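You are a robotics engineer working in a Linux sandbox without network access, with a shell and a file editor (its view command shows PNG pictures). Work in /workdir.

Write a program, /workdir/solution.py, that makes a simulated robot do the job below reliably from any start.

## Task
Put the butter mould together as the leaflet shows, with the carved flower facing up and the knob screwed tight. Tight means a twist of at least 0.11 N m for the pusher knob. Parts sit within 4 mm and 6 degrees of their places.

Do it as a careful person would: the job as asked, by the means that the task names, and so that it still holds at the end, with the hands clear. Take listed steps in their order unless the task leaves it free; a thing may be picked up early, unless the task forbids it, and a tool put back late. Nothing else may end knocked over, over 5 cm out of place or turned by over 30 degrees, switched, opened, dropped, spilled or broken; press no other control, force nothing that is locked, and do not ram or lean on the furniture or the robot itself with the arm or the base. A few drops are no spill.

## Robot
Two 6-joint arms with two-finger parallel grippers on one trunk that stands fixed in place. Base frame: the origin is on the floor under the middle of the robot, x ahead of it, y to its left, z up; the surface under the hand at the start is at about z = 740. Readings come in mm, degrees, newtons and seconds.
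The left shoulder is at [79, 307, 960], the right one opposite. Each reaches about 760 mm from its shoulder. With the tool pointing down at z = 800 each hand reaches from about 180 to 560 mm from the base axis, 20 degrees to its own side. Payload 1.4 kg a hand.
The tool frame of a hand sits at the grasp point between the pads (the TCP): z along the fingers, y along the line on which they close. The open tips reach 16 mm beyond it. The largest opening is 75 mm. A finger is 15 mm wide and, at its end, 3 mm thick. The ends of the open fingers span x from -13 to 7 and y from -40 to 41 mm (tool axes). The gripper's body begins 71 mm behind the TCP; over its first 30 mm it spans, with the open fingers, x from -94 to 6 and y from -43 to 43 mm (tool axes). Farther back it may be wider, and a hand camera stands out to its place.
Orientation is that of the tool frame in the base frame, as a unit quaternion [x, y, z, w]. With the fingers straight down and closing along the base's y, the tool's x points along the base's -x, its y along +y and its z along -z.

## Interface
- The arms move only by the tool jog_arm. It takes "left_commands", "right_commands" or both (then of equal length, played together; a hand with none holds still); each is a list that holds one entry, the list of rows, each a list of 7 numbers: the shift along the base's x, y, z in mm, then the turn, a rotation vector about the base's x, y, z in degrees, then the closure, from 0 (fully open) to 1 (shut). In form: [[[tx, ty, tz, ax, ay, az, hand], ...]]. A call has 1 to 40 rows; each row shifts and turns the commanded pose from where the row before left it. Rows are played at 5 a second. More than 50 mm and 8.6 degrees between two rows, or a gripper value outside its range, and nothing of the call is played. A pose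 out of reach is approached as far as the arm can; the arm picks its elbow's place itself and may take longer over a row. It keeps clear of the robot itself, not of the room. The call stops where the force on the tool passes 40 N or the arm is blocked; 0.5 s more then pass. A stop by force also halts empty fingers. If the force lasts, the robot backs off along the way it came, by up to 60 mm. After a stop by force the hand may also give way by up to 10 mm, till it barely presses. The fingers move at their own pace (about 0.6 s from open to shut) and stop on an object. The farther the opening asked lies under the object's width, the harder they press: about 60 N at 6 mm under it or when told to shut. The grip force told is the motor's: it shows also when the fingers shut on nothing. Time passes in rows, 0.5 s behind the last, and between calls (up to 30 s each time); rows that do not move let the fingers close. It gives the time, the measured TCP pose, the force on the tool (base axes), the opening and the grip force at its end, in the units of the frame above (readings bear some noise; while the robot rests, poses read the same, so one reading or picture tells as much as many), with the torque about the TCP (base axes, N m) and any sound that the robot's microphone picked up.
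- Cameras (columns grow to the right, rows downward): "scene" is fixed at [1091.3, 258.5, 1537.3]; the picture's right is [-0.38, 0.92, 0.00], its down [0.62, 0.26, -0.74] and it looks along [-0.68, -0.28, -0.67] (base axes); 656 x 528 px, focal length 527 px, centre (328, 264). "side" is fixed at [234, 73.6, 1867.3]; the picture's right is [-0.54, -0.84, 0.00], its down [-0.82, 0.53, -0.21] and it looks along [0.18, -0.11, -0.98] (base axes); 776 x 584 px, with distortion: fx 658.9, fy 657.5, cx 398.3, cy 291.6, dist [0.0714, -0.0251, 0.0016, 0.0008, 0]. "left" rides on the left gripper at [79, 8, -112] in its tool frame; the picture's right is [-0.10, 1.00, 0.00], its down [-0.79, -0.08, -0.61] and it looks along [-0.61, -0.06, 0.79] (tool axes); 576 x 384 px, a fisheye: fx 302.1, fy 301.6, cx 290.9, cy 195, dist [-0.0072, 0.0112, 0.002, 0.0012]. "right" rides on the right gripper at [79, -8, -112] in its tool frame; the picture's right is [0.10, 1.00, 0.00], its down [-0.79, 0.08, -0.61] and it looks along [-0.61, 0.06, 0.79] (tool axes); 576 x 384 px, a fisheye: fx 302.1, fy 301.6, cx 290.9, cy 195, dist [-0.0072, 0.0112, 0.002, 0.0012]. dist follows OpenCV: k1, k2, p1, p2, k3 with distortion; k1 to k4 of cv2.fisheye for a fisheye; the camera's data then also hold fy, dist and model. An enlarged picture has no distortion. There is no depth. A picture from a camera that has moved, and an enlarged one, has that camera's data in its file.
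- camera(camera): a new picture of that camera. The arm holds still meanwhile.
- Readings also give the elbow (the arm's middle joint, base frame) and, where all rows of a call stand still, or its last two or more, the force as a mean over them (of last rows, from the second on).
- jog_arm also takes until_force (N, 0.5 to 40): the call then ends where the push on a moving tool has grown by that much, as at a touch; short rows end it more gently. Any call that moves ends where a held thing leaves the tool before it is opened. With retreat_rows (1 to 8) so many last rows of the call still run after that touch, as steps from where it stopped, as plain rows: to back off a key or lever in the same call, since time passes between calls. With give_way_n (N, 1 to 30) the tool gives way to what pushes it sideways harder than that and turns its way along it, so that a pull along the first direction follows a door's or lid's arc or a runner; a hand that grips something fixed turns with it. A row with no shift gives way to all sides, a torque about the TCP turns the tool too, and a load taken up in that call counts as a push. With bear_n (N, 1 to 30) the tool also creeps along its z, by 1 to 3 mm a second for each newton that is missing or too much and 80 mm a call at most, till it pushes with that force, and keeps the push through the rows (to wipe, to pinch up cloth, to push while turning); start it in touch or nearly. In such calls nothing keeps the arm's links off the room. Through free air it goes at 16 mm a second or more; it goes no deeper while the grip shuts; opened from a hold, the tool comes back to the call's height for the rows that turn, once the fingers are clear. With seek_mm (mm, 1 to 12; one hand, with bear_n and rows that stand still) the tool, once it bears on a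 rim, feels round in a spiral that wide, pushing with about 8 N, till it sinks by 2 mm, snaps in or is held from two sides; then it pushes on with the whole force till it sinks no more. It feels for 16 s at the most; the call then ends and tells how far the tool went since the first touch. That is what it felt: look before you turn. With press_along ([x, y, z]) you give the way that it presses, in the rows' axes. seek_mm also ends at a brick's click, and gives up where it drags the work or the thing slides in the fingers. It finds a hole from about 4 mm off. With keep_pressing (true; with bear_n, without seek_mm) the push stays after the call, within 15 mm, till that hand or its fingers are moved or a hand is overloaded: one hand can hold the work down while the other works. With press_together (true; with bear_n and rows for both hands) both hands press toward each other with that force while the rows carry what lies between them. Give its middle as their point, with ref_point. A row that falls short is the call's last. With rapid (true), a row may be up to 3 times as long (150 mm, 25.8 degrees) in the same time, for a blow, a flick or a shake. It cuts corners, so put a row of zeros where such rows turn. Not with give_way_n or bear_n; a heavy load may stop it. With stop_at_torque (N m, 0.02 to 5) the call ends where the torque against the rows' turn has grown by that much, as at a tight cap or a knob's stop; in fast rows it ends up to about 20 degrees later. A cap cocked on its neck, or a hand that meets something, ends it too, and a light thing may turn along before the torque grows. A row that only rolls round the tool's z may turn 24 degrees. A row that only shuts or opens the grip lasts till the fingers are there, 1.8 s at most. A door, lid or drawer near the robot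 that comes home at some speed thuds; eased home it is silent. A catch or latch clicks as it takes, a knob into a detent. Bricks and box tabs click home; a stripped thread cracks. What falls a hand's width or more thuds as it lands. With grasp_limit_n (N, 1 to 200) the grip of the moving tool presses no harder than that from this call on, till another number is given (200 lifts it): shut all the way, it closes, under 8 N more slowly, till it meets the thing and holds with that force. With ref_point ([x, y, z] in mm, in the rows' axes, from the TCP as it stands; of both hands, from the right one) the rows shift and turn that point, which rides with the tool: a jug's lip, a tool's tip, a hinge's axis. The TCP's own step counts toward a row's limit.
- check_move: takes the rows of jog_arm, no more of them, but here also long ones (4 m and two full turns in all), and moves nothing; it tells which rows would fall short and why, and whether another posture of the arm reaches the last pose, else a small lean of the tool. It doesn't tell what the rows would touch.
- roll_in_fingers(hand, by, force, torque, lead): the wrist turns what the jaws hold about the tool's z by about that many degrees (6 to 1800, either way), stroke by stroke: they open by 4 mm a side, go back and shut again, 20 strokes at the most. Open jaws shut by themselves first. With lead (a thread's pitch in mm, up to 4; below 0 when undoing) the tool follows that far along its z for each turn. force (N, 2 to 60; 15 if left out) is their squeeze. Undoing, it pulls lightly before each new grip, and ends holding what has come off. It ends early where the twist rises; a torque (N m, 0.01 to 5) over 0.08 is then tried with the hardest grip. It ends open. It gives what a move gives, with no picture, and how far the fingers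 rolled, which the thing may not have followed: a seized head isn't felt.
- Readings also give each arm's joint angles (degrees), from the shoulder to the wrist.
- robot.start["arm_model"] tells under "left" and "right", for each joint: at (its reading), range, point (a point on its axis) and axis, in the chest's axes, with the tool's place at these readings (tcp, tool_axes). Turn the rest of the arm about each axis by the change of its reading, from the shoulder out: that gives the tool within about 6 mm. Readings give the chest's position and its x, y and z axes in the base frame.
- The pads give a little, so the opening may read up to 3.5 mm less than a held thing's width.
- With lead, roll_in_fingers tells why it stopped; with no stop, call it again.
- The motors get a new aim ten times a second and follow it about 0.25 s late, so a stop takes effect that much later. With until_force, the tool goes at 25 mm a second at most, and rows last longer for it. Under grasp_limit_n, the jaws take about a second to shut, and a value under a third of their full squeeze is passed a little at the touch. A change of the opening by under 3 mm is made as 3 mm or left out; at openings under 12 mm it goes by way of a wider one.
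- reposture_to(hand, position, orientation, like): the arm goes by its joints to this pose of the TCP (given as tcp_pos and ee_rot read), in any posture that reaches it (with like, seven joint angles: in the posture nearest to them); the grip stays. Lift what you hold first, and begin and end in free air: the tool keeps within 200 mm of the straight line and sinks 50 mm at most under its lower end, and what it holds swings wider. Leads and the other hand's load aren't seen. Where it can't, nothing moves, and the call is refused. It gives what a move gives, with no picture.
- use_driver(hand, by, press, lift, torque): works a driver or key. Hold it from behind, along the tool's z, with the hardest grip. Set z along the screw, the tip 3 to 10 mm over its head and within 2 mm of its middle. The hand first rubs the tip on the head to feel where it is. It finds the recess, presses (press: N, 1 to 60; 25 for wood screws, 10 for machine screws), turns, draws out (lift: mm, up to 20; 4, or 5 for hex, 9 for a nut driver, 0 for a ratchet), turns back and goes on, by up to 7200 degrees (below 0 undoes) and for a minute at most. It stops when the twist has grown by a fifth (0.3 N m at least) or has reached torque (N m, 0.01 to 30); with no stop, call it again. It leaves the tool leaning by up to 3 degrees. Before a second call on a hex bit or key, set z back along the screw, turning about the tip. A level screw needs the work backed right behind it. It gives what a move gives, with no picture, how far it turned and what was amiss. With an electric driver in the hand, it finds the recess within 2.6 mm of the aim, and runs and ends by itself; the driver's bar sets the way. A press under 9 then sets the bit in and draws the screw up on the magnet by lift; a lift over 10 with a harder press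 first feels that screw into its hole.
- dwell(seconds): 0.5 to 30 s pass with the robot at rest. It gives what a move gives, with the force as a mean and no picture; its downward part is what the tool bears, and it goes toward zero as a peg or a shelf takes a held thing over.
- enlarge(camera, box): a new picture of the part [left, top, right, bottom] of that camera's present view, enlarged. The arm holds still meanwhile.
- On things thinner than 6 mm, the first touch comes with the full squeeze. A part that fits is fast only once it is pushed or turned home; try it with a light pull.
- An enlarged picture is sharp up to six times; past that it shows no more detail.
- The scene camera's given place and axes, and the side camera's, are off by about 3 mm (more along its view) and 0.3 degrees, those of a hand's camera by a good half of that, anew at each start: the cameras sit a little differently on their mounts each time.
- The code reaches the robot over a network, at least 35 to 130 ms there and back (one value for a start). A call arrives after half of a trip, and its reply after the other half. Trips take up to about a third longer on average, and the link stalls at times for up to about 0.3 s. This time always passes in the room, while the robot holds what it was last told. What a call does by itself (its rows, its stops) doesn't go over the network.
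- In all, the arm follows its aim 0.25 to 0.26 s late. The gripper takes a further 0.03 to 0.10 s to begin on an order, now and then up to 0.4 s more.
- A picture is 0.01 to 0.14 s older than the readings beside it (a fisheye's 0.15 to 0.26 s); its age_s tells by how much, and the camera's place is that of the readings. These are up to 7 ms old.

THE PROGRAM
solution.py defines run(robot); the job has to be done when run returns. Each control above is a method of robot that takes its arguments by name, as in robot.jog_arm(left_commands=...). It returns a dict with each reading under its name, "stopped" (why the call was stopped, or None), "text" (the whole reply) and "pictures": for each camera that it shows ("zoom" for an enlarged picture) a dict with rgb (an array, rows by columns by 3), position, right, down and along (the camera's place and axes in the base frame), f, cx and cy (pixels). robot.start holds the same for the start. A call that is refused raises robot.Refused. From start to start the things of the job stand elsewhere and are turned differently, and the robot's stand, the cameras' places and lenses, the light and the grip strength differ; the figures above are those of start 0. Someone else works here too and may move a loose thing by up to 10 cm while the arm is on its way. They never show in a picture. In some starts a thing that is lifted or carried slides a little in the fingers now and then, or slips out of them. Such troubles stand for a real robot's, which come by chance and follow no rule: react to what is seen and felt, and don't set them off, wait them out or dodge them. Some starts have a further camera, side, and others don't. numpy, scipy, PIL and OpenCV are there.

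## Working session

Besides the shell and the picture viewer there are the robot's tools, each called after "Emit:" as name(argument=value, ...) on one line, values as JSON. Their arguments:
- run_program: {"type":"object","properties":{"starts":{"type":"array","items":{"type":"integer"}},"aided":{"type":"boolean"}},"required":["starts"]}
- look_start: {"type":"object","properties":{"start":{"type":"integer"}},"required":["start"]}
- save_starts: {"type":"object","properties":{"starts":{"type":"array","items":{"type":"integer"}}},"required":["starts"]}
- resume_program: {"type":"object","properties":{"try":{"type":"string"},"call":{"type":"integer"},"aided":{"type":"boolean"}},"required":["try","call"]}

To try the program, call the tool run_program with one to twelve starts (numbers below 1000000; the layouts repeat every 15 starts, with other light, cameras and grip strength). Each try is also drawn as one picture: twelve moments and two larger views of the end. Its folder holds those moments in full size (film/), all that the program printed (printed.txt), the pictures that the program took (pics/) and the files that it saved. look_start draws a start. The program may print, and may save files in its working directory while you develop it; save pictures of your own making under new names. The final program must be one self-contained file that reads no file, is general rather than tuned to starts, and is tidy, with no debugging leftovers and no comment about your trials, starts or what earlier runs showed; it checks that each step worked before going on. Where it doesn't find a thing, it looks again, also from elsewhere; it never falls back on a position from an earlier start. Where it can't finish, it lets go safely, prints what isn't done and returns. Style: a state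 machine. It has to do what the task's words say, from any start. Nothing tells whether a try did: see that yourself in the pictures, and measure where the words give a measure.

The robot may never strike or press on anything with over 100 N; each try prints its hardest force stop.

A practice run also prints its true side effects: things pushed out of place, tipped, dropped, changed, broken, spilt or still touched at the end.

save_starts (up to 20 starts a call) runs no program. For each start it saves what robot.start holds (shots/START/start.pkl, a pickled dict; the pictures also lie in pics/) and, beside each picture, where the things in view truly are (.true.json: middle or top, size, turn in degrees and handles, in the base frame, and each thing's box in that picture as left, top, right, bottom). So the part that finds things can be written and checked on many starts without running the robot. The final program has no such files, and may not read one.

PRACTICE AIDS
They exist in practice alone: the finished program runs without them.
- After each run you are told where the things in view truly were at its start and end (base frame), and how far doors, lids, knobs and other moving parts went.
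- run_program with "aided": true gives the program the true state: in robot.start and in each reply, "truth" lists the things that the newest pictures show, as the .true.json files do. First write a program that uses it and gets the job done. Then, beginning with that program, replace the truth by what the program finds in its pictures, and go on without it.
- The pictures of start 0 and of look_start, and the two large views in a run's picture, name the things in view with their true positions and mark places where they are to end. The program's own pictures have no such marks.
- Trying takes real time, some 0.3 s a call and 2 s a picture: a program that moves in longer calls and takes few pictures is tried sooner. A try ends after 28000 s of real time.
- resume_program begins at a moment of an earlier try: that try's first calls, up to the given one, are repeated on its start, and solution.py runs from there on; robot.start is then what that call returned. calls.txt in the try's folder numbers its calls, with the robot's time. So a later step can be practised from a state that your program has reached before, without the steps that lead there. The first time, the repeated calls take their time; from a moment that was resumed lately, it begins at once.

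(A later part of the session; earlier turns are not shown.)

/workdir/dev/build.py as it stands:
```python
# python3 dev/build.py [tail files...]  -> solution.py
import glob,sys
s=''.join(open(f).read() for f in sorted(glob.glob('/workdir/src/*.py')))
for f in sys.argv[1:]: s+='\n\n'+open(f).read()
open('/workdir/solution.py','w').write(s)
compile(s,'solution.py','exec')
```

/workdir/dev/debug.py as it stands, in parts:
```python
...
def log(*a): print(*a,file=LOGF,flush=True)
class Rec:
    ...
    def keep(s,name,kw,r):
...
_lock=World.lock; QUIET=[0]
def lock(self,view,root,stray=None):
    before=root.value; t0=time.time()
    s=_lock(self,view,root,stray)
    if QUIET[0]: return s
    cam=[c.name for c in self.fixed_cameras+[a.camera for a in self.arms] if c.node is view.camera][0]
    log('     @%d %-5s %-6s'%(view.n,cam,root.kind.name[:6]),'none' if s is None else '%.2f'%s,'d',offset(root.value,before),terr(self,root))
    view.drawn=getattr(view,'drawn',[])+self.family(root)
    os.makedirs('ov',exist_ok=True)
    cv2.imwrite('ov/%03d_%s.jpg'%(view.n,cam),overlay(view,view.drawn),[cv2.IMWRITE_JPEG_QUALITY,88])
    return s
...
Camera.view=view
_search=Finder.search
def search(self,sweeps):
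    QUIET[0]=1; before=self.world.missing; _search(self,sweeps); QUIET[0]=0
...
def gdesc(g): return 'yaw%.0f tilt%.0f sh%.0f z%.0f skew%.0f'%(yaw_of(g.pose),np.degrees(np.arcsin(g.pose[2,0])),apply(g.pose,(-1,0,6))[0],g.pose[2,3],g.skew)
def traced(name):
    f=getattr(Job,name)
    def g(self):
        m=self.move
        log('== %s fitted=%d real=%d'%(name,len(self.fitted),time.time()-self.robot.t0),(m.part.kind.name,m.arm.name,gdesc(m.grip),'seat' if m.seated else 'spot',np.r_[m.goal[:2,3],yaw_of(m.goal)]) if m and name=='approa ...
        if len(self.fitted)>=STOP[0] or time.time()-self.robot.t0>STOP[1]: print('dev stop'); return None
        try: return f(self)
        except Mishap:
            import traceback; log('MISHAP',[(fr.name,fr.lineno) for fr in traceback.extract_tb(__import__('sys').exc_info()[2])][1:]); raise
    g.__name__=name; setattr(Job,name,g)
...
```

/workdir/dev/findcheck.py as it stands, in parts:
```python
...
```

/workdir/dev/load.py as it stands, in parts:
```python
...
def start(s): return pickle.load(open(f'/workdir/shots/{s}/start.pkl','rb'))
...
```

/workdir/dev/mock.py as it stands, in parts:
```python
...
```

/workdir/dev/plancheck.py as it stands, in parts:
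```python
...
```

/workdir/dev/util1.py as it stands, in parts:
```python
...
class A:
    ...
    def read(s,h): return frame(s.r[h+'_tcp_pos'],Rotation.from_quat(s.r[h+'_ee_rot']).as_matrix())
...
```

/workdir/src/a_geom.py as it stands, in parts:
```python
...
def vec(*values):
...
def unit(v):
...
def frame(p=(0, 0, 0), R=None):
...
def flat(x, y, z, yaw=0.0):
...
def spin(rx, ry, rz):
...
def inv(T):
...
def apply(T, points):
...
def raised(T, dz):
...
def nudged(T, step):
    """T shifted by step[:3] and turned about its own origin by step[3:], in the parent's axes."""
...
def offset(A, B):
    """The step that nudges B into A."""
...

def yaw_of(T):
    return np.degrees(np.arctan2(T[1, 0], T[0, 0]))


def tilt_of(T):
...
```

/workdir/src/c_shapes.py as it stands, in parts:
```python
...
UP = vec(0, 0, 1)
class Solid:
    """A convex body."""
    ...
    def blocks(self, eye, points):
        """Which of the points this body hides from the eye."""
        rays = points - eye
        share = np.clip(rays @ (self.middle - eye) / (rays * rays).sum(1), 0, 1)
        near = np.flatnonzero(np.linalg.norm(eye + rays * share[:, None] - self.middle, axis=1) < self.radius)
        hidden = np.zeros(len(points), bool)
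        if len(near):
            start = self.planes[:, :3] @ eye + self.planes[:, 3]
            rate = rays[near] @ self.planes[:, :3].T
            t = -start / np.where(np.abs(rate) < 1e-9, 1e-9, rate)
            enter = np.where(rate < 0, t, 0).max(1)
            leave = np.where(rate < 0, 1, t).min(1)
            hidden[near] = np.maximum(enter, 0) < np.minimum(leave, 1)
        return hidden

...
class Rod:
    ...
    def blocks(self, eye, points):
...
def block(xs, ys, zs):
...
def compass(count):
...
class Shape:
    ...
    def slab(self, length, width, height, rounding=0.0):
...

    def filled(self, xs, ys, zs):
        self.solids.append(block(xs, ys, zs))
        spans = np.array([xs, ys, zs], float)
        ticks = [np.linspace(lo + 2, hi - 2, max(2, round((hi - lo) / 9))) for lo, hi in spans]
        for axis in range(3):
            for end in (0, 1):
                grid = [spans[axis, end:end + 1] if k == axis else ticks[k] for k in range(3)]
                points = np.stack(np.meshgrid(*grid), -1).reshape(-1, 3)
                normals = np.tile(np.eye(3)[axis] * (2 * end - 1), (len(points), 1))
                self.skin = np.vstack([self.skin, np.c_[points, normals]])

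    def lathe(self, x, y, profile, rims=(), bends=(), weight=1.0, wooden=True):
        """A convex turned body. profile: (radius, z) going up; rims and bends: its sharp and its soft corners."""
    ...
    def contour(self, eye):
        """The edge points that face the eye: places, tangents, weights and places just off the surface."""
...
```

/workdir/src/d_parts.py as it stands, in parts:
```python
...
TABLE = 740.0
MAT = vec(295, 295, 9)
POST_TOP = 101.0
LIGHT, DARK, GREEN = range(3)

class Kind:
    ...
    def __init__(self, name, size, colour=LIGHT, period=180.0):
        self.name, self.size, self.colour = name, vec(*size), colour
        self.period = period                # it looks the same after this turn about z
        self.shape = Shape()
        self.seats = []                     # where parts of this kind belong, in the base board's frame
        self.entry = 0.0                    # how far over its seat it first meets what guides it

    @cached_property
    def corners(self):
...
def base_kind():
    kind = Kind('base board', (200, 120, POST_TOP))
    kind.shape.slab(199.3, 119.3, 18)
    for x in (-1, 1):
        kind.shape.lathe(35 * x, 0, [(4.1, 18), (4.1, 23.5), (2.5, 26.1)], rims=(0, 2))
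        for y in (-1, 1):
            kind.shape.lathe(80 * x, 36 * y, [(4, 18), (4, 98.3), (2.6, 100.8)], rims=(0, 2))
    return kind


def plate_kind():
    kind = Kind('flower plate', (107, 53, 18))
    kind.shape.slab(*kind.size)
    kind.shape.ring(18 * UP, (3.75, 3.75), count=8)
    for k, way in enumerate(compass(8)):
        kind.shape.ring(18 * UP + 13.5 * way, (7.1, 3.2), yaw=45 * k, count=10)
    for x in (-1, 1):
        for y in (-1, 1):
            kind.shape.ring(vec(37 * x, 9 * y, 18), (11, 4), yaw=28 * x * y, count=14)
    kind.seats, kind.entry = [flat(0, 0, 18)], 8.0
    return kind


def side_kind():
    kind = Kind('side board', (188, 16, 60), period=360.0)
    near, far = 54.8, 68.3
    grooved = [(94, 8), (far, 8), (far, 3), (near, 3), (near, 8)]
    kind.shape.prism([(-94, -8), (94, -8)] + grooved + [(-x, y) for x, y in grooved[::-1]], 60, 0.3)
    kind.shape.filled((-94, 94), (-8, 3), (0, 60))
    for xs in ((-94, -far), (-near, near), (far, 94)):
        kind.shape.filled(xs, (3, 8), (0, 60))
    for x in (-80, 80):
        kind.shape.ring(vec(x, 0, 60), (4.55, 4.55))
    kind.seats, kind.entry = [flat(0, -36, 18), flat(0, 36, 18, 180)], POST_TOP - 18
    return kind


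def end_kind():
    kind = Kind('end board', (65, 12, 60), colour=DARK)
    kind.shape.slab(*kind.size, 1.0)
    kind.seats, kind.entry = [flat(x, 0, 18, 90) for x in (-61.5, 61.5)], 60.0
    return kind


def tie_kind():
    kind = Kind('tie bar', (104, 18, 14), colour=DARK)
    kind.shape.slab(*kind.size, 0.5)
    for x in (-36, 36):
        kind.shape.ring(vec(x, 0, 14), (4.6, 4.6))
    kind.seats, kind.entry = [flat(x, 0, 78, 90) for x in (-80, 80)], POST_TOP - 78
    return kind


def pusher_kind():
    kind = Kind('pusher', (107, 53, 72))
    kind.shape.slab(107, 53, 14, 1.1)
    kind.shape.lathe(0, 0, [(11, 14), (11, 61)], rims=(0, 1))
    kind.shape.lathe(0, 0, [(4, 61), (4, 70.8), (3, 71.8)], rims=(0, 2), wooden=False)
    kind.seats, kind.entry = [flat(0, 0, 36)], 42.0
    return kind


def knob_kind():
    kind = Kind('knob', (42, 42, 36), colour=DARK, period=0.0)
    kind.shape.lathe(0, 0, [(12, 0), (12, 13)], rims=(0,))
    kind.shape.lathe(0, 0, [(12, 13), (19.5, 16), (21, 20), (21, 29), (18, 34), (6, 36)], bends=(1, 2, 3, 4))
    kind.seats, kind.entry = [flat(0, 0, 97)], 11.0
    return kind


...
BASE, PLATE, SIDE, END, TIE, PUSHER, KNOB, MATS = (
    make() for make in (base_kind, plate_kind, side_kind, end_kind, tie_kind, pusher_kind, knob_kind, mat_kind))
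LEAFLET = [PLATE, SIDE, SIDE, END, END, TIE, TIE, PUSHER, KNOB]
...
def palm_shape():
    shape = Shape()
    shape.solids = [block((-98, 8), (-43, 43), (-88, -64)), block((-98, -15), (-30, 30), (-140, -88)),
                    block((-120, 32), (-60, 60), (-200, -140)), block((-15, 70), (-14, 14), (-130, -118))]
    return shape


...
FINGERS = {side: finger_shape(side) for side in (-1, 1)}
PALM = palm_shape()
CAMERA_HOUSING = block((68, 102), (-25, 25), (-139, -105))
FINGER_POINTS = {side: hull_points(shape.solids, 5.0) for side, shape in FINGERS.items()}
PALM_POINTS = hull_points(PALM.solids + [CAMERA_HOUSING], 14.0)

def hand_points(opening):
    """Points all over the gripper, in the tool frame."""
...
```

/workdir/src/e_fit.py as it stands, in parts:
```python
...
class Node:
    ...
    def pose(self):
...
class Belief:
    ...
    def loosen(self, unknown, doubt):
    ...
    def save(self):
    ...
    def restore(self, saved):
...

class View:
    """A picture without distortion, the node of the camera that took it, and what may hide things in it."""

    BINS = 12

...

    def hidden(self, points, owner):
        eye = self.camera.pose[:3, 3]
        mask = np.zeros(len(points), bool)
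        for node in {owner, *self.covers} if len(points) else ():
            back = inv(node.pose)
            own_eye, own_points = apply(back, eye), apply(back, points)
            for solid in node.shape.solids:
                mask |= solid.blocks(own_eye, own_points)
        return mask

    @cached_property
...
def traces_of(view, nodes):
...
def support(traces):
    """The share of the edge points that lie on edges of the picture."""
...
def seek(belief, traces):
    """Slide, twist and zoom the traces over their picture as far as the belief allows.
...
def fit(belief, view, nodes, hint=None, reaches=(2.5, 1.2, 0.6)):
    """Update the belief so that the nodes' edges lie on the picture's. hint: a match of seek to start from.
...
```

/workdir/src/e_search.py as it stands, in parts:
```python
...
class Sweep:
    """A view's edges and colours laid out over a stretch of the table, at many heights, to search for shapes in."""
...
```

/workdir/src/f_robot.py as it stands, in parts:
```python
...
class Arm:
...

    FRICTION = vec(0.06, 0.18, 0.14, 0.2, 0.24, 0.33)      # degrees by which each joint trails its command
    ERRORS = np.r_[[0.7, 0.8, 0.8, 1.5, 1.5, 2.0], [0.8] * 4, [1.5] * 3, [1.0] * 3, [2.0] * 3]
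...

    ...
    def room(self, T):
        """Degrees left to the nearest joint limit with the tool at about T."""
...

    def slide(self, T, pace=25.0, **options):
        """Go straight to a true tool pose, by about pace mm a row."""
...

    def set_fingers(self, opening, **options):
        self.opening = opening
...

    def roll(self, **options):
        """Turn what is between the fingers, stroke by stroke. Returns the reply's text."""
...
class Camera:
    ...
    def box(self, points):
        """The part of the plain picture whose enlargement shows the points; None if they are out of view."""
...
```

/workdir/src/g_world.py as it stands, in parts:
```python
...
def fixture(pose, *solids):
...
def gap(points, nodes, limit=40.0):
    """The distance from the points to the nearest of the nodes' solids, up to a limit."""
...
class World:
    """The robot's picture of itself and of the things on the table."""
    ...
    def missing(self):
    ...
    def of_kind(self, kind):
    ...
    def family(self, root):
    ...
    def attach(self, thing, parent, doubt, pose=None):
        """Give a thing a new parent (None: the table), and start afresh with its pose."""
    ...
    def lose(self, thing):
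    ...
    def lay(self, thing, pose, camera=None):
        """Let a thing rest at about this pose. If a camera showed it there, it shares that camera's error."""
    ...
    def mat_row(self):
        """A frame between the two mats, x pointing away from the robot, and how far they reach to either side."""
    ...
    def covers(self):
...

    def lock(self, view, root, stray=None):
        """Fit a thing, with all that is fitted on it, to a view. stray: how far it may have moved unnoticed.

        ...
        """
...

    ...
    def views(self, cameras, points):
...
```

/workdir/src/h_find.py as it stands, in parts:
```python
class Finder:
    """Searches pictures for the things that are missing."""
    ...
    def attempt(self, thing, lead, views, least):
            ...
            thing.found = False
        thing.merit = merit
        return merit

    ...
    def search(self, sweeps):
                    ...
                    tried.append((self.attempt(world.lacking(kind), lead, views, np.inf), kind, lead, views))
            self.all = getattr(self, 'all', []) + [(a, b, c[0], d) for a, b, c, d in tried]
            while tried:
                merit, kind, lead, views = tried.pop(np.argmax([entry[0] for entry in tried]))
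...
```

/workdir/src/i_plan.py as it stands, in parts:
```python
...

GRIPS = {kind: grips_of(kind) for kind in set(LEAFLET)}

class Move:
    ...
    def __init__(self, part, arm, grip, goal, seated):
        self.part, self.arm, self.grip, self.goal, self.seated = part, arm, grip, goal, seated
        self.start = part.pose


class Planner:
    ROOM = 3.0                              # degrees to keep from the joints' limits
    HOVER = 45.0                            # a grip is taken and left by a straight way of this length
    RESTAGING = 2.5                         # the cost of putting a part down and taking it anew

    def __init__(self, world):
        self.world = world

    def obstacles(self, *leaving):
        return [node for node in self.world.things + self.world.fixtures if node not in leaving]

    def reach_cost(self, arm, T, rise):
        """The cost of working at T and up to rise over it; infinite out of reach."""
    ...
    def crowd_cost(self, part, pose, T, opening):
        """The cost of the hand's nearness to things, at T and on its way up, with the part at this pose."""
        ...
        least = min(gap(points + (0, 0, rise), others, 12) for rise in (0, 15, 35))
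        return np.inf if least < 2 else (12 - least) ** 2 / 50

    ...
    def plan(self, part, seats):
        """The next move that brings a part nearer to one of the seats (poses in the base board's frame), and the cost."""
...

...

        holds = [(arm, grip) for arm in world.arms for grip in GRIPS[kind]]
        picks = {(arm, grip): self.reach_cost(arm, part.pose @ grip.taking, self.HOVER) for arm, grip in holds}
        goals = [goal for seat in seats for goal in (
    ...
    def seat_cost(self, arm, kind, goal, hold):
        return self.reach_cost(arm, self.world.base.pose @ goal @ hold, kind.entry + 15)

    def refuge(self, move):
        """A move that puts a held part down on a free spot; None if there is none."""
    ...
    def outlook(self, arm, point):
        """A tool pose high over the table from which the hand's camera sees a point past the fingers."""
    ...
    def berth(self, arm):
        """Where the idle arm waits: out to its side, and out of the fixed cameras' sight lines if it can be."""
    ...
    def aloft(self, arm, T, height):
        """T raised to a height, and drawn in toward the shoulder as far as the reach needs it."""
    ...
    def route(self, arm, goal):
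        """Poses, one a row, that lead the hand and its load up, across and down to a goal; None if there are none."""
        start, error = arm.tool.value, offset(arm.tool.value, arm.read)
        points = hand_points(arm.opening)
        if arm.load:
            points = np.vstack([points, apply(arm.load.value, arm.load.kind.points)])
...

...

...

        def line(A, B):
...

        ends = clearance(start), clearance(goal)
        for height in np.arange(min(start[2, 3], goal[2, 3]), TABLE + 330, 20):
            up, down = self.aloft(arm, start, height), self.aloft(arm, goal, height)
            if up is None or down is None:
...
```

```bash
cd /workdir && mkdir -p bak && cp -r src bak/src_010 && python3 - <<'EOF'
import re
def sub(f,a,b,n=1):
    s=open(f).read(); assert s.count(a)>=1,(f,a); open(f,'w').write(s.replace(a,b) if n==0 else s.replace(a,b,n))
f='src/c_shapes.py'
sub(f,'''        """Which of the points this body hides from the eye."""''','''        """Which of the points this body hides from an eye outside it."""''')
sub(f,"hidden[near] = np.maximum(enter, 0) < np.minimum(leave, 1)","hidden[near] = (enter > 0) & (enter < np.minimum(leave, 1))")
sub(f,'''    def filled(self, xs, ys, zs):''','''    def bevelled_slab(self, length, width, height, bevel):
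        half, corners = vec(length, width, 0) / 2, []
        for out in compass(4).round():
            along = np.cross(UP, out) * (half - bevel)
            faces = [-UP, unit(out - UP), out, unit(out + UP), UP]
            for k, (inset, z) in enumerate([(bevel, 0), (0, bevel), (0, height - bevel), (bevel, height)]):
                middle = out * (half - inset) + z * UP
                corners += [middle - along, middle + along]
                self.line(*corners[-2:], *faces[k:k + 2], 0.01, 1.0 if k > 1 else 0.5)
        self.filled((-half[0], half[0]), (-half[1], half[1]), (0, height))
        self.solids[-1] = Solid(corners)

    def filled(self, xs, ys, zs):''')
f='src/d_parts.py'
sub(f,"POST_TOP = 101.0\n","DECK, RIM, POST_TOP = 20.0, 80.0, 101.0     # heights of the base board, the mould's walls and its posts\n")
sub(f,'''    kind.shape.slab(199.3, 119.3, 18)
    for x in (-1, 1):
        kind.shape.lathe(35 * x, 0, [(4.1, 18), (4.1, 23.5), (2.5, 26.1)], rims=(0, 2))
        for y in (-1, 1):
            kind.shape.lathe(80 * x, 36 * y, [(4, 18), (4, 98.3), (2.6, 100.8)], rims=(0, 2))''','''    kind.shape.bevelled_slab(200, 120.2, DECK, 2.0)
    for x in (-1, 1):
        kind.shape.lathe(35 * x, 0, [(4, DECK), (4, 23.5), (2.6, 26)], rims=(0, 2))
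        for y in (-1, 1):
            kind.shape.lathe(80 * x, 36 * y, [(4, DECK), (4, 98.8), (2.6, 101.3)], rims=(0, 2))''')
sub(f,"        self.entry = 0.0                    # how far over its seat it first meets what guides it\n","        self.entry = 0.0                    # how far over its seat it first meets what guides it\n        self.slack = 1.0                    # how far off it may be there\n")
sub(f,"kind.seats, kind.entry = [flat(0, 0, 18)], 8.0","kind.seats, kind.entry, kind.slack = [flat(0, 0, DECK)], 6.0, 1.4")
sub(f,"[flat(0, -36, 18), flat(0, 36, 18, 180)], POST_TOP - 18","[flat(0, -36, DECK), flat(0, 36, DECK, 180)], POST_TOP - DECK")
sub(f,"kind.seats, kind.entry = [flat(x, 0, 18, 90) for x in (-61.5, 61.5)], 60.0","kind.seats, kind.entry, kind.slack = [flat(x, 0, DECK, 90) for x in (-61.5, 61.5)], RIM - DECK, 0.7")
sub(f,"[flat(x, 0, 78, 90) for x in (-80, 80)], POST_TOP - 78","[flat(x, 0, RIM, 90) for x in (-80, 80)], POST_TOP - RIM")
sub(f,"[flat(0, 0, 36)], 42.0","[flat(0, 0, 38)], RIM - 38")
sub(f,"kind.seats, kind.entry = [flat(0, 0, 97)], 11.0","kind.seats, kind.entry, kind.slack = [flat(0, 0, 99)], 11.0, 0.7")
sub(f,"block((-15, 70), (-14, 14), (-130, -118))]","block((-15, 70), (-14, 14), (-130, -118)),\n                    block((68, 102), (-25, 25), (-139, -105))]")
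sub(f,"CAMERA_HOUSING = block((68, 102), (-25, 25), (-139, -105))\n","")
sub(f,"PALM.solids + [CAMERA_HOUSING]","PALM.solids")
f='src/e_fit.py'
sub(f,'''    def hidden(self, points, owner):
        eye = self.camera.pose[:3, 3]
        mask = np.zeros(len(points), bool)
        for node in {owner, *self.covers} if len(points) else ():
            back = inv(node.pose)
            own_eye, own_points = apply(back, eye), apply(back, points)
            for solid in node.shape.solids:
                mask |= solid.blocks(own_eye, own_points)
        return mask
''','''    def hidden(self, points, owner):
        return hidden(self.camera.pose[:3, 3], points, {owner, *self.covers})
''')
sub(f,'''class View:''','''def hidden(eye, points, nodes):
    """Which of the points the nodes hide from the eye."""
    mask = np.zeros(len(points), bool)
    for node in nodes if len(points) else ():
        back = inv(node.pose)
        own_eye, own_points = apply(back, eye), apply(back, points)
        for solid in node.shape.solids:
            mask |= solid.blocks(own_eye, own_points)
    return mask


class View:''')
f='src/f_robot.py'
sub(f,"FRICTION = vec(0.06, 0.18, 0.14, 0.2, 0.24, 0.33)      #","FRICTION = vec(0.03, 0.1, 0.08, 0.11, 0.13, 0.18)      #")
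f='src/h_find.py'
sub(f,"        thing.merit = merit\n","")
sub(f,"            self.all = getattr(self, 'all', []) + [(a, b, c[0], d) for a, b, c, d in tried]\n","")
f='src/g_world.py'
s=open(f).read()
s=s[:s.index("    def lock(self")]+'''    def lock(self, view, root, stray=None, least=SEEN):
        """Fit a thing, with all that is fitted on it, to a view. stray: how far it may have moved unnoticed.

        Returns how well the picture bears it out, None if it is hidden there. Under least, the fit is dropped.
        """
        belief, nodes = self.belief, self.family(root)
        view.covers = self.covers()
        if sum(trace.weights.sum() for trace in traces_of(view, nodes)) < 14:
            return None
        guesses = [(np.zeros(6), 0, 0.0)]
        if stray is not None:
            guesses += [(stray, 0, 0.05)] + [(stray, 180, 0.08)] * (root.kind is SIDE and root.parent is None)
        before, results = belief.save(), []
        for doubt, flip, handicap in guesses:
            belief.restore(before)
            belief.loosen(root, doubt)
            root.value = root.value @ spin(0, 0, flip)
            prior, traces = belief.save(), traces_of(view, nodes)
            for hint in traces and seek(belief, traces) or [None]:
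                surprise = fit(belief, view, nodes, hint)
                results.append((support(traces_of(view, nodes)) - handicap - 0.0015 * surprise ** 2, belief.save()))
                belief.restore(prior)
        score, after = max(results, key=lambda result: result[0])
        belief.restore(after if score >= least else before)
        return score

    def stray(self, thing):
        if thing.parent is None:
            return vec(10, 10, 0.3, 0.3, 0.3, 5)
        return self.SLIPPED if thing.parent is not self.base else vec(2, 2, 8, 3, 3, 2)

    def exposure(self, camera, thing):
        """How many edge points of a thing, with all that is fitted on it, are in a camera's sight."""
        eye, points = camera.node.pose[:3, 3], []
        for node in self.family(thing):
            points.append(apply(node.pose, node.shape.contour(apply(inv(node.pose), eye))[3]))
        return (~hidden(eye, np.vstack(points), self.covers())).sum()

    def view(self, camera, points):
        self.belief.loosen(camera.node, (0.1, 0.1, 0.1, 0.01, 0.01, 0.01))
        return camera.view(points)

    def look(self, arm, things, points=None, views=1):
        """Look at things with an arm's camera (if any), then with the fixed ones, till each has shown in so many views.

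        Returns the things that didn't show where they should.
        """
        points = np.vstack([thing.box(8) for thing in things]) if points is None else points
        cameras = sorted(self.fixed_cameras, key=lambda camera: -min(self.exposure(camera, thing) for thing in things))
        shown = Counter()
        for camera in ([arm.camera] if arm else []) + cameras:
            useful = any(shown[thing] < views and self.exposure(camera, thing) >= 14 for thing in things)
            view = self.view(camera, points) if useful else None
            for thing in things if view else ():
                least = self.SEEN if shown[thing] else self.SURE
                shown[thing] += (self.lock(view, thing, self.stray(thing), least) or 0) >= least
        return [thing for thing in things if not shown[thing]]
'''
open(f,'w').write(s)
f='src/i_plan.py'
sub(f,'''        self.world = world

    def obstacles''','''        self.world = world
        self.failures = Counter()           # how often each arm and grip has come to grief

    def obstacles''')
sub(f,"return np.inf if least < 2 else (12 - least) ** 2 / 50","return np.inf if least < 1.5 else (12 - least) ** 2 / 50")
sub(f,"picks = {(arm, grip): self.reach_cost(arm, part.pose @ grip.taking, self.HOVER) for arm, grip in holds}",
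"picks = {(arm, grip): self.reach_cost(arm, part.pose @ grip.taking, self.HOVER) + self.failures[arm, grip]\n                 for arm, grip in holds}")
sub(f,'''        return self.reach_cost(arm, self.world.base.pose @ goal @ hold, kind.entry + 15)
''','''        T = self.world.base.pose @ goal @ hold
        if kind is KNOB and min(arm.room(T @ spin(0, 0, FIRST_TURN * share)) for share in (0.5, 1)) < self.ROOM:
            return np.inf
        return self.reach_cost(arm, T, kind.entry + 15)
''')
sub(f,"GRIPS = {kind","FIRST_TURN = 180.0                          # degrees by which the knob is turned before the fingers first open\nGRIPS = {kind")
sub(f,"        points = hand_points(arm.opening)\n","        points = hand_points(arm.width if arm.load else arm.opening)\n")
sub(f,'''        for height in np.arange(min(start[2, 3], goal[2, 3]), TABLE + 330, 20):
''','''        lowest = cruise = min(start[2, 3], goal[2, 3])
        if np.linalg.norm(offset(start, goal)[:2]) > 40:
            cruise = max(lowest, TABLE + POST_TOP + 14 + max(-(points @ T[2, :3]).min() for T in (start, goal)))
        for height in np.r_[np.arange(cruise, TABLE + 330, 20), np.arange(cruise - 20, lowest, -20)]:
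''')
EOF
grep -n "def blocks" -A14 src/c_shapes.py | head -20
```

```text
18:    def blocks(self, eye, points):
19-        """Which of the points this body hides from an eye outside it."""
20-        rays = points - eye
21-        share = np.clip(rays @ (self.middle - eye) / (rays * rays).sum(1), 0, 1)
22-        near = np.flatnonzero(np.linalg.norm(eye + rays * share[:, None] - self.middle, axis=1) < self.radius)
23-        hidden = np.zeros(len(points), bool)
24-        if len(near):
25-            start = self.planes[:, :3] @ eye + self.planes[:, 3]
26-            rate = rays[near] @ self.planes[:, :3].T
27-            t = -start / np.where(np.abs(rate) < 1e-9, 1e-9, rate)
28-            enter = np.where(rate < 0, t, 0).max(1)
29-            leave = np.where(rate < 0, 1, t).min(1)
30-            hidden[near] = (enter > 0) & (enter < np.minimum(leave, 1))
31-        return hidden
32-
--
46:    def blocks(self, eye, points):
47-        rays = points - eye
48-        share = np.clip(rays @ (self.centres - eye).T / (rays * rays).sum(1)[:, None], 0, 1)
49-        gaps = eye + rays[:, None] * share[..., None] - self.centres
```

```bash
cd /workdir && cat > src/j_job.py <<'EOF'


# ---------------------------------------------------------------- the job

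class Mishap(Exception):
    """A move didn't go as planned."""


class Job:
    """The state machine. Each state is a method that returns the next one."""

    TILES = [(vec(180, y - 215), vec(750, y + 215)) for y in (280, -110, -500)]
    PATIENCE = 14                           # visits to one state for one part
    TWIST = 0.17                            # N m to which the knob is screwed

    def __init__(self, robot):
        self.world = World(robot)
        self.finder, self.planner = Finder(self.world), Planner(self.world)
        self.berths = {arm: self.planner.berth(arm) for arm in self.world.arms}
        self.move = None
        self.active = self.world.arms[0]    # the arm that moved last
        self.visits = Counter()
        self.tight = False

    def run(self, state):
        while state:
            visit = state.__name__, len(self.fitted)
            self.visits[visit] += 1
            try:
                state = state() if self.visits[visit] <= self.PATIENCE else self.give_up()
            except Mishap:
                state = self.recover

    # ---- what the states share

    @property
    def fitted(self):
        return self.world.family(self.world.base)[1:]

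    def free_seats(self, kind):
        taken = [part.value[:3, 3] for part in self.fitted if part.kind is kind]
        return [seat for seat in kind.seats if all(np.linalg.norm(seat[:2, 3] - p[:2]) > 20 for p in taken)]

    def dropped(self, arm):
        return arm.load and arm.width < self.move.grip.width - 6

    def glide(self, arm, poses, **options):
        self.active = arm
        if poses is None or arm.glide(poses, **options) or self.dropped(arm):
            raise Mishap

    def travel(self, arm, goal):
        self.glide(arm, None if goal is None else self.planner.route(arm, goal))

    def slide(self, arm, goal, pace, **options):
        self.glide(arm, straight(arm.tool.value, goal, pace), **options)

    def park(self, *arms):
        for arm in arms:
            if np.linalg.norm(offset(arm.tool.value, self.berths[arm])[:3]) > 40:
                self.travel(arm, self.berths[arm])

    def scan(self, cameras, tiles):
        """Search these stretches of the table for what is missing."""
        sweeps = []
        for low, high in tiles:
            corners = block(*zip(low, high), (TABLE, TABLE + 80)).corners
            sweeps += [Sweep(view, low, high) for view in (self.world.view(c, corners) for c in cameras) if view]
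        self.finder.search(sweeps)

    def scan_by_hand(self, place):
        """Search round a place from straight above, with the hand that reaches it best."""
        point = np.r_[place, TABLE]
        (cost, pose), arm = min(((self.planner.outlook(arm, point), arm) for arm in self.world.arms),
                                key=lambda option: option[0][0])
        if cost < np.inf:
            self.park(*(other for other in self.world.arms if other is not arm))
            self.travel(arm, pose)
            self.scan([arm.camera], [(place - 190, place + 190)])

    def over(self, height, yaw=0.0):
        """The tool pose that holds the part so high over its goal."""
        move = self.move
        goal = self.world.base.pose @ move.goal if move.seated else move.goal
        return raised(goal, height) @ spin(0, 0, yaw) @ inv(move.part.value)

    def misfit(self):
        """The part's height over its seat, and the most by which it is off sideways, and by which it leans."""
        part, goal = self.move.part, self.move.goal
        pose = inv(goal) @ inv(self.world.base.pose) @ part.pose
        ends = np.array([(x, 0, 0) for x in (-0.43, 0.43)]) * part.kind.size * bool(part.kind.period)
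        errors = apply(pose, ends) - ends
        return errors[:, 2].mean(), np.linalg.norm(errors[:, :2], axis=1).max(), tilt_of(pose)

    def watch(self, touching, views=1):
        """Look at the held part and the mould together. Returns those of the two that didn't show."""
        world, move = self.world, self.move
        world.belief.loosen(move.part, vec(0.2, 0.05, 0.2, 0.1, 0.2, 0.1) * (1 + 2 * touching))
        world.belief.loosen(world.base, vec(0.2, 0.2, 0.02, 0.02, 0.02, 0.1) * (1 + 5 * touching))
        points = np.vstack([move.part.box(8), apply(world.base.pose @ move.goal, move.part.kind.corners * (1.3, 1.3, 1))])
        return world.look(move.arm, [move.part, world.base], points, views)

    # ---- the states

    def survey(self):
        """Find everything, and note what the hands have to keep away from."""
        world = self.world
        self.park(*world.arms)
        self.scan(world.fixed_cameras, self.TILES)
        for place in (vec(400, -130), vec(500, -420), vec(520, 200)):
            if world.missing:
                self.scan_by_hand(place)
        if len(world.of_kind(MATS)) == 2:
            row, reach = world.mat_row()
            world.fixtures.append(fixture(row @ frame((MAT[0] / 2 + 10, 0, 0)) @ spin(0, 20, 0), block((0, 200), (-reach, reach), (0, 300))))
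        world.fixtures += [fixture(board.pose, *(block((-28, 28), (7 * side, 13 * side), (0, 12)) for side in (-1, 1)))
                           for board in world.of_kind(END)]
        return self.choose

    def search(self):
        """Find again what has gone missing: first near its old place, then all over the table."""
        world = self.world
        holder = next((arm for arm in world.arms if arm.load), None)
        kind = LEAFLET[min(len(self.fitted), len(LEAFLET) - 1)]

        def wanted():
            return [thing for thing in world.missing if thing.kind is BASE or thing.kind is kind and not holder]

        places = [thing.pose[:2, 3] for thing in wanted() if thing.pose[2, 3] > 0]
        self.scan([self.active.camera] + world.fixed_cameras, [(place - 130, place + 130) for place in places])
        if wanted():
            self.park(*world.arms)
            self.scan(world.fixed_cameras, self.TILES)
        for place in places + [vec(400, -130), vec(500, -420), vec(520, 200), vec(600, -130), vec(300, 100)]:
            if wanted():
                self.scan_by_hand(place)
        if world.base.found and holder:
            return self.carry
        return self.choose if world.base.found and any(t.parent is None for t in world.of_kind(kind)) else self.give_up

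    def choose(self):
        """Plan the next move for the part that the leaflet wants next."""
        world = self.world
        if len(self.fitted) == len(LEAFLET):
            return self.finish
        kind = LEAFLET[len(self.fitted)]
        loose = [part for part in world.of_kind(kind) if part.parent is None]
        if len(loose) < len(self.free_seats(kind)) and not self.visits['search', len(self.fitted)] or not (loose and world.base.found):
            return self.search
        _, self.move = min((self.planner.plan(part, self.free_seats(kind)) for part in loose), key=lambda plan: plan[0])
        return self.approach if self.move else self.give_up

    def approach(self):
        """Go high over the part and make sure of it."""
        world, move = self.world, self.move
        arm, part = move.arm, move.part
        self.park(*(other for other in world.arms if other is not arm))
        arm.opening = move.grip.wide
        self.travel(arm, self.planner.aloft(arm, part.pose @ move.grip.taking, TABLE + 140))
        if world.look(arm, [part]):
            world.lose(part)
            return self.search
        return self.choose if move.outdated() else self.grasp

    def grasp(self):
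        """Come down on the part, looking on the way, and shut the fingers on it."""
        world, move = self.world, self.move
        arm, part, grip = move.arm, move.part, move.grip
        self.travel(arm, raised(part.pose @ grip.taking, part.kind.size[2] + 26 - grip.pose[2, 3]))
        for _ in range(4):
            if world.look(arm, [part]) or move.outdated():
                raise Mishap
            error = offset(arm.tool.value, part.pose @ grip.taking)
            if np.linalg.norm(error[:3]) < 3 and abs(error[2]) < 2 and np.linalg.norm(error[3:]) < 2:
                break
            self.slide(arm, part.pose @ grip.taking, 10)
        error = offset(inv(arm.tool.pose) @ part.pose, inv(grip.taking)) * (1, 0, 1, 0, 1, 0)
        arm.set_fingers(0)
        if abs(arm.width - grip.width) > 4.5:
            raise Mishap
        world.attach(part, arm.tool, world.GRIPPED, arm.tool.pose @ nudged(inv(grip.pose), error))
        arm.load = part
        return self.lift

    def lift(self):
        """Raise the part a little and see how it sits in the fingers."""
        arm, part = self.move.arm, self.move.part
        self.slide(arm, raised(arm.tool.value, 25), 10)
        self.world.look(arm, [part])
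        return self.carry

    def carry(self):
        """Bring the part high over its goal, and make sure that the mould is still where it was."""
        world, move = self.world, self.move
        arm = move.arm
        if move.seated and self.planner.seat_cost(arm, move.part.kind, move.goal, inv(move.part.value)) == np.inf:
            self.move = self.planner.refuge(move)
            return self.carry if self.move else self.give_up
        above = self.over(0)
        bottom = apply(above @ move.part.value, move.part.kind.corners)[:, 2].min()
        self.travel(arm, self.planner.aloft(arm, above, above[2, 3] + TABLE + POST_TOP + 26 - bottom))
        if world.base in world.look(arm, [move.part, world.base], views=1 + move.seated):
            world.lose(world.base)
            return self.search
        return self.align if move.seated else self.put_down

    def put_down(self):
        """Stand the part on a free spot of the table, to take it anew from there."""
        move = self.move
        if self.planner.crowd_cost(move.part, move.goal, self.over(0), move.grip.wide) == np.inf or gap(
                apply(move.goal, move.part.kind.points), self.planner.obstacles(move.part)) < 10:
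            self.move = self.planner.refuge(move)
            return self.carry if self.move else self.give_up
        self.travel(move.arm, self.over(15))
        self.world.look(move.arm, [move.part], views=2)
        self.slide(move.arm, self.over(-2), 5)
        return self.release

    def align(self):
        """Hold the part just over its guides, and correct until the pictures show it true to them."""
        move = self.move
        kind = move.part.kind
        height = kind.entry + 4
        if self.misfit()[0] > height + 8:
            self.travel(move.arm, self.over(height))
        else:
            self.glide(move.arm, straight(move.arm.tool.value, self.over(height + 6), 8) + [self.over(height + 6), self.over(height)], strained=True)
        for attempt in range(6):
            if self.world.base in self.watch(False, views=1 + (attempt % 3 == 0)):
                return self.carry
            now, aside, lean = self.misfit()
            if max(aside / kind.slack, lean, abs(now - height) / 3.5) < 1 + 0.1 * attempt:
                break
            self.glide(move.arm, [self.over(height + rise) for rise in (6, 6, 3, 0)])
        return self.screw if kind is KNOB else self.insert

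    def insert(self):
        """Lower the part along its guides in steps, and see after each that it has followed."""
        move = self.move
        entry = move.part.kind.entry
        for height in [h for h in (entry - 8, entry - 38) if h > 8] + [-1.5]:
            for attempt in range(3):
                self.slide(move.arm, self.over(height), 5, strained=attempt > 0)
                self.watch(True, views=1 + (attempt > 0))
                now = self.misfit()[0]
                if now < max(height + 4, 1.8):
                    break
                if now > entry - 3:
                    return self.align
            else:
                return self.align
        return self.release

    def release(self):
        """Let go, rise, and see where the part stands."""
        world, move = self.world, self.move
        arm, part = move.arm, move.part
        arm.set_fingers(move.grip.loose)
        arm.load = None
        if move.seated:
            world.attach(part, world.base, world.FITTED, world.base.pose @ move.goal)
            world.belief.loosen(world.base, (1, 1, 0, 0, 0, 0.5))
        else:
            world.lay(part, flat(*part.pose[:3, 3], yaw_of(part.pose)))
        self.slide(arm, raised(arm.tool.value, 45), 10)
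        world.look(arm, [world.base if move.seated else part])
        return self.choose

    def screw(self):
        move = self.move
        arm = move.arm
        self.slide(arm, self.over(8), 3)
        self.watch(True, 2)
        self.misfit()
        self.glide(arm, [self.over(8, -yaw) for yaw in np.arange(7.5, FIRST_TURN + 1, 7.5)], strained=True, bear_n=4)
        self.watch(True, 2)
        self.misfit()
        for _ in range(4):
            text = arm.roll(by=1800, force=15, torque=self.TWIST, lead=1.25)
            self.watch(True, 2)
            self.misfit()
            if 'twist' in text:
                break
        return self.release

    def recover(self):
        """After a mishap: rise from whatever the hand is at, and start the step afresh."""
        world, arm = self.world, self.active
        if self.move:
            self.planner.failures[self.move.arm, self.move.grip] += 1
        if self.dropped(arm):
            world.lose(arm.load)
            arm.load = None
        if not arm.load and self.move and arm.opening < self.move.grip.loose:
            arm.set_fingers(self.move.grip.wide)
        if arm.tool.value[2, 3] < TABLE + 150:
            arm.glide(straight(arm.tool.value, self.planner.aloft(arm, arm.tool.value, arm.tool.value[2, 3] + 40), 10))
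        return self.carry if arm.load else self.choose if self.move else self.survey

    def finish(self):
        self.park(*self.world.arms)
        self.world.look(None, [self.world.base])
        print('Done.')

    def give_up(self):
        print('Not done:', ', '.join(kind.name for kind in LEAFLET[len(self.fitted):]))


def run(robot):
    job = Job(robot)
    job.run(job.survey)
EOF
python3 - <<'EOF'
def sub(f,a,b,n=1):
    s=open(f).read(); assert s.count(a)>=1,(f,a); open(f,'w').write(s.replace(a,b) if n==0 else s.replace(a,b,n))
f='/workdir/src/f_robot.py'
s=open(f).read()
i=s.index("    def slide(self, T"); j=s.index("    def set_fingers")
open(f,'w').write(s[:i]+s[j:])
sub('/workdir/src/a_geom.py','''def yaw_of(T):''','''def straight(A, B, pace):
    """Poses on the straight way from A to B, about pace mm apart."""
    way = offset(B, A)
    count = int(np.ceil(max(np.linalg.norm(way[:3]), 5 * np.linalg.norm(way[3:]), 1e-9) / pace))
    return [nudged(A, way * (k + 1) / count) for k in range(count)]


def yaw_of(T):''')
sub('/workdir/src/i_plan.py','''        self.start = part.pose
''','''        self.start = part.pose

    def outdated(self):
        """Whether the part lies elsewhere than this move was planned for."""
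        change = offset(self.part.pose, self.start)
        return np.linalg.norm(change[:3]) > 20 or np.linalg.norm(change[3:]) > 8 and bool(self.part.kind.period)
''')
f='/workdir/dev/debug.py'
sub(f,"def lock(self,view,root,stray=None):","def lock(self,view,root,*a):")
sub(f,"s=_lock(self,view,root,stray)","s=_lock(self,view,root,*a)")
sub(f,"_search=Finder.search\n","""_attempt=Finder.attempt
def attempt(self,thing,*a):
    thing.merit=m=_attempt(self,thing,*a); return m
Finder.attempt=attempt
_search=Finder.search
""")
s=open(f).read()
s=s[:s.index("def traced(name)")]+'''def registry():
    G=globals(); reg={('c',k):v for k,v in G.items() if isinstance(v,type) and v.__module__==Job.__module__}
    for k in (BASE,PLATE,SIDE,END,TIE,PUSHER,KNOB,MATS):
        reg['k',k.name]=k; reg['s',k.name]=k.shape
        for i,g in enumerate(GRIPS.get(k,[])): reg['g',k.name,i]=g
    reg['p']=PALM
    for k,v in FINGERS.items(): reg['f',k]=v
    return reg
def snapshot(job,name):
    robot=job.world.robot; ids={id(v):k for k,v in registry().items()}; ids[id(robot)]='robot'; ids[id(job.finder)]='finder'
    for k,v in robot.start['pictures'].items(): ids[id(v)]=('pic',k)
    for a in job.world.arms: a.reply=None
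    class P(pickle.Pickler):
        def persistent_id(s,o): return ids.get(id(o))
    os.makedirs('snaps',exist_ok=True)
    with open('snaps/%03d_%s.pkl'%(robot.n,name),'wb') as f: P(f).dump(job)
def unsnap(path,robot):
    reg=registry(); reg['robot']=robot; reg['finder']=None
    for k,v in robot.start['pictures'].items(): reg['pic',k]=v
    class U(pickle.Unpickler):
        def persistent_load(s,k): return reg[k]
    job=U(open(path,'rb')).load(); job.finder=Finder(job.world); return job
def traced(name):
    f=getattr(Job,name)
    def g(self):
        m=self.move; robot=self.world.robot
        log('== %s fitted=%d n=%d real=%d'%(name,len(self.fitted),robot.n,time.time()-robot.t0),(m.part.kind.name,m.arm.name,gdesc(m.grip),'seat' if m.seated else 'spot',np.r_[m.goal[:2,3],yaw_of(m.goal)]) if m and name=='approach' else '')
        snapshot(self,name)
        if len(self.fitted)>=STOP[0] or time.time()-robot.t0>STOP[1]: print('dev stop'); return None
        try: return f(self)
        except Mishap:
            import traceback; log('MISHAP',[(fr.name,fr.lineno) for fr in traceback.extract_tb(__import__('sys').exc_info()[2])][1:]); raise
    g.__name__=name; setattr(Job,name,g)
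STOP=[99,4000]; RESUME=None
_src=open('/workdir/src/j_job.py').read()
for _n in __import__('re').findall(r'def (\\w+)\\(self\\)',_src[_src.index('# ---- the states'):]): traced(_n)
def run(robot):
    rec=Rec(robot)
    if RESUME:
        import glob
        path=glob.glob('/workdir/runs/%s/snaps/%s*'%RESUME)[0]; first=pickle.load(open(path.split('/snaps')[0]+'/calls.pkl','rb'))
        rec.start=first[2]; rec.f.seek(0); rec.f.truncate(); rec.keep(*first); rec.n=int(RESUME[1][:3])
        job=unsnap(path,rec); job.run(getattr(job,os.path.basename(path)[4:-4]))
    else:
        job=Job(rec); job.run(job.survey)
'''
open(f,'w').write(s)
EOF
python3 dev/build.py dev/debug.py && time OMP_NUM_THREADS=1 python3 dev/plancheck.py 3 6 && OMP_NUM_THREADS=1 python3 dev/findcheck.py scene 0 1 2 2>&1 | tail -12
```

```text
--- layout 3 [ 401. -139.] -152
flower plate right yaw  -0 tilt-28 sh   0 z 21 sk0 -> seat [0. 0. 0.]  crowd 0.0 1.3  0.7s
side board   left  yaw 180 tilt-20 sh   0 z 47 sk0 -> spot [280.   0. -30.]  crowd 0.0 0.0  0.8s
side board   right yaw 180 tilt -0 sh   0 z 46 sk0 -> seat [  0.  36. 180.]  crowd 0.0 0.0  0.2s
side board   left  yaw  -0 tilt-35 sh   0 z 47 sk0 -> spot [320.  40. 120.]  crowd 0.0 0.0  1.1s
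side board   right yaw  -0 tilt -0 sh   0 z 46 sk0 -> seat [  0. -36.   0.]  crowd 0.0 0.0  0.2s
end board    right yaw 180 tilt-20 sh   0 z 53 sk0 -> seat [-62.   0.  90.]  crowd 0.0 0.1  2.4s
end board    right yaw 180 tilt-20 sh   0 z 53 sk0 -> seat [62.  0. 90.]  crowd 0.0 0.1  1.3s
tie bar      right yaw  -0 tilt-47 sh   0 z 19 sk45 -> spot [ 280.    0. -120.]  crowd 0.0 0.0  2.1s
tie bar      right yaw  -0 tilt -0 sh   0 z 19 sk0 -> seat [-80.   0.  90.]  crowd 0.0 1.6  1.8s
tie bar      right yaw  -0 tilt-28 sh   0 z 20 sk0 -> seat [ 80.   0. -90.]  crowd 0.0 1.6  1.1s
pusher       right yaw -90 tilt -0 sh   0 z 48 sk0 -> seat [0. 0. 0.]  crowd 0.0 0.3  0.6s
knob         right yaw 180 tilt-35 sh   0 z 28 sk0 -> spot [280.   0.  60.]  crowd 0.0 0.0  1.0s
knob         right yaw 180 tilt -0 sh   0 z 27 sk0 -> seat [   0.    0. -120.]  crowd 0.0 0.0  0.4s
--- layout 6 [489. -97.] -130
flower plate right yaw 180 tilt-35 sh   0 z 21 sk0 -> seat [  0.   0. 180.]  crowd 0.0 1.3  0.6s
side board   left  yaw  -0 tilt-20 sh   0 z 47 sk0 -> spot [320.   0. 180.]  crowd 0.0 0.0  0.8s
side board   right yaw  -0 tilt-10 sh   0 z 47 sk0 -> seat [  0. -36.   0.]  crowd 0.0 0.0  0.2s
side board   left  yaw 180 tilt-20 sh   0 z 47 sk0 -> spot [320.   0.   0.]  crowd 0.0 0.0  0.7s
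side board   right yaw 180 tilt-20 sh   0 z 47 sk0 -> seat [  0.  36. 180.]  crowd 0.0 0.0  0.2s
end board    right yaw 180 tilt-20 sh   0 z 53 sk0 -> seat [62.  0. 90.]  crowd 0.0 0.1  1.1s
end board    right yaw 180 tilt-42 sh  10 z 59 sk0 -> seat [-62.   0.  90.]  crowd 0.0 0.7  1.3s
tie bar      right yaw 180 tilt-35 sh   0 z 20 sk0 -> seat [80.  0. 90.]  crowd 0.0 1.6  1.2s
tie bar      right yaw  -0 tilt-35 sh   0 z 20 sk0 -> spot [320.   0. 150.]  crowd 0.0 0.0  2.3s
tie bar      left  yaw  -0 tilt-35 sh   0 z 20 sk0 -> seat [-80.   0. -90.]  crowd 0.0 1.6  0.9s
pusher       right yaw-105 tilt -0 sh   0 z 48 sk0 -> seat [  0.   0. 180.]  crowd 0.0 0.7  0.5s
knob NO PLAN [ 652. -529.  749.] 0.3
== 009_start15 ['scene', 'side'] 12s missing []
    base  0.00 mat 0.00 mat 0.00 flowe 0.00 side  0.00 side  0.00 end b 0.00 end b 0.00 tie b 0.00 tie b 0.00 pushe 0.00 knob 0.00
== 009_start16 ['scene', 'side'] 12s missing []
    base  0.00 mat 0.00 mat 0.00 flowe 0.00 side  0.00 side  0.00 end b 0.00 end b 0.00 tie b 0.00 tie b 0.00 pushe 0.00 knob 0.00
== 009_start17 ['scene', 'side'] 13s missing []
    base  0.00 mat 0.00 mat 0.00 flowe 0.00 side  0.00 side  0.00 end b 0.00 end b 0.00 tie b 0.00 tie b 0.00 pushe 0.00 knob 0.00
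real	0m24.766s
user	0m24.474s
sys	0m0.082s
```

```bash
cd /workdir && sed -i 's/return raised(goal, height) @ spin(0, 0, yaw) @ inv(move.part.value)/return goal @ flat(0, 0, height, yaw) @ inv(move.part.value)/' src/j_job.py && python3 dev/build.py dev/debug.py && (OMP_NUM_THREADS=1 python3 dev/plancheck.py 0 1 2 4 5 7 > /tmp/p1.txt & OMP_NUM_THREADS=1 python3 dev/plancheck.py 8 9 10 11 12 13 14 > /tmp/p2.txt; wait); cat /tmp/p1.txt /tmp/p2.txt | grep -E "layout|NO PLAN|spot" | awk '/layout/{printf "\n%s : ",$0;next} /NO PLAN/{printf "[%s] ",$0;next} {printf "%s ",$1}'
```

```text
--- layout 0 [426. -87.] -133 : side side 
--- layout 1 [ 358. -139.] 1 : side tie 
--- layout 2 [ 395. -126.] 13 : side knob 
--- layout 4 [ 371. -178.] -178 : side knob 
--- layout 5 [ 393. -108.] -154 : side 
--- layout 7 [ 395. -190.] 118 : knob 
--- layout 8 [ 335. -204.] 15 : side [side board NO PLAN [576.  54. 749.] 0.5] knob 
--- layout 9 [ 366. -194.] 144 : knob 
--- layout 10 [ 351. -179.] 89 : knob 
--- layout 11 [ 311. -142.] 4 : 
--- layout 12 [ 334. -175.] -28 : side knob 
--- layout 13 [ 307. -181.] 12 : side knob 
--- layout 14 [415. -98.] -150 : flower side [tie bar NO PLAN [ 718. -330.  749.] 1.2] knob 
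```

Emit:
run_program(starts=[10,11], aided=true)

```text
start 10: the program ran to its end; ended at 657 s after 340 calls; force stops 0; side effects: none; picture: runs/012_start10/film.png
truly, at the start (base frame, mm): butter mould base middle [351.0, -179.0, 790.0], turned 89.0 degrees; carved flower plate middle [497.0, 66.0, 758.0], turned -164.0 degrees; grooved side board middle [556.0, 246.0, 779.0], turned 159.0 degrees; end board middle [479.0, -360.0, 779.0], turned -92.0 degrees; tie bar middle [641.0, -314.0, 756.0], turned 152.0 degrees; grooved side board middle [533.0, 174.0, 779.0], turned -5.0 degrees; end board middle [477.0, -430.0, 779.0], turned -92.0 degrees; tie bar middle [564.0, -497.0, 756.0], turned -45.0 degrees; butter pusher middle [441.0, -533.0, 785.0], turned -54.0 degrees; pusher knob middle [661.0, -543.0, 767.0], turned -74.0 degrees; mould fittings board middle [566.0, -463.0, 750.0], turned -92.0 degrees; yellow t-shirt middle [621.0, 468.0, 772.0], its own corners (two of the hem, then the upper outer ends) [[625.0, 389.0, 741.0], [617.0, 461.0, 741.0], [719.0, 517.0, 741.0], [544.0, 413.0, 741.0]], the middle of its top edge [643.0, 552.0, 745.0], 21% lying open; mould parts board middle [567.0, 162.0, 744.0], turned -93.0 degrees
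truly, at the end (base frame, mm): butter mould base middle [352.0, -179.0, 790.0], turned 90.0 degrees; carved flower plate middle [352.0, -180.0, 769.0], turned 89.0 degrees; grooved side board middle [388.0, -179.0, 790.0], turned 90.0 degrees; end board middle [351.0, -240.0, 790.0], turned -91.0 degrees; tie bar middle [352.0, -259.0, 827.0], turned 90.0 degrees; grooved side board middle [316.0, -179.0, 790.0], turned -91.0 degrees; end board middle [353.0, -118.0, 790.0], turned -91.0 degrees; tie bar middle [353.0, -99.0, 827.0], turned -91.0 degrees; butter pusher middle [353.0, -180.0, 814.0], turned -91.0 degrees; pusher knob middle [353.0, -180.0, 865.0], turned -157.0 degrees
truly, parts that move: citrus press lever turns from 80 (shut) to 0 (open) degrees: 80 at the start, 80 to 80 on the way, 80 at the end; nut mill crank turns from 0 (shut) to 360 (open) degrees: -72000 at the start, -72000 to -72000 on the way, -72000 at the end
Done.

start 11: the program ran to its end; ended at 593 s after 337 calls; force stops 0; side effects: none; picture: runs/012_start11/film.png
truly, at the start (base frame, mm): butter mould base middle [311.0, -142.0, 790.0], turned 4.0 degrees; carved flower plate middle [409.0, 108.0, 758.0], turned 124.0 degrees; grooved side board middle [485.0, 300.0, 779.0], turned 177.0 degrees; end board middle [416.0, -276.0, 779.0], turned -91.0 degrees; tie bar middle [554.0, -128.0, 747.0], turned 108.0 degrees; grooved side board middle [590.0, 142.0, 779.0], turned -82.0 degrees; end board middle [415.0, -346.0, 779.0], turned -91.0 degrees; tie bar middle [483.0, -229.0, 756.0], turned 5.0 degrees; butter pusher middle [403.0, -486.0, 785.0], turned -140.0 degrees; pusher knob middle [528.0, -406.0, 767.0], turned 27.0 degrees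; mould parts board middle [520.0, 215.0, 744.0], turned -90.0 degrees; yellow t-shirt middle [571.0, 518.0, 772.0], its own corners (two of the hem, then the upper outer ends) [[575.0, 439.0, 741.0], [567.0, 511.0, 741.0], [669.0, 567.0, 741.0], [494.0, 463.0, 741.0]], the middle of its top edge [593.0, 602.0, 745.0], 21% lying open; mould fittings board middle [505.0, -377.0, 750.0], turned -91.0 degrees
truly, at the end (base frame, mm): butter mould base middle [316.0, -142.0, 790.0], turned 5.0 degrees; carved flower plate middle [316.0, -141.0, 769.0], turned -176.0 degrees; grooved side board middle [313.0, -105.0, 790.0], turned -175.0 degrees; end board middle [378.0, -136.0, 790.0], turned 5.0 degrees; tie bar middle [237.0, -147.0, 827.0], turned -175.0 degrees; grooved side board middle [319.0, -178.0, 790.0], turned 4.0 degrees; end board middle [255.0, -147.0, 790.0], turned 4.0 degrees; tie bar middle [396.0, -136.0, 827.0], turned 5.0 degrees; butter pusher middle [318.0, -142.0, 814.0], turned 4.0 degrees; pusher knob middle [318.0, -142.0, 865.0], turned -118.0 degrees
truly, parts that move: citrus press lever turns from 80 (shut) to 0 (open) degrees: 80 at the start, 80 to 80 on the way, 80 at the end
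Done.
```

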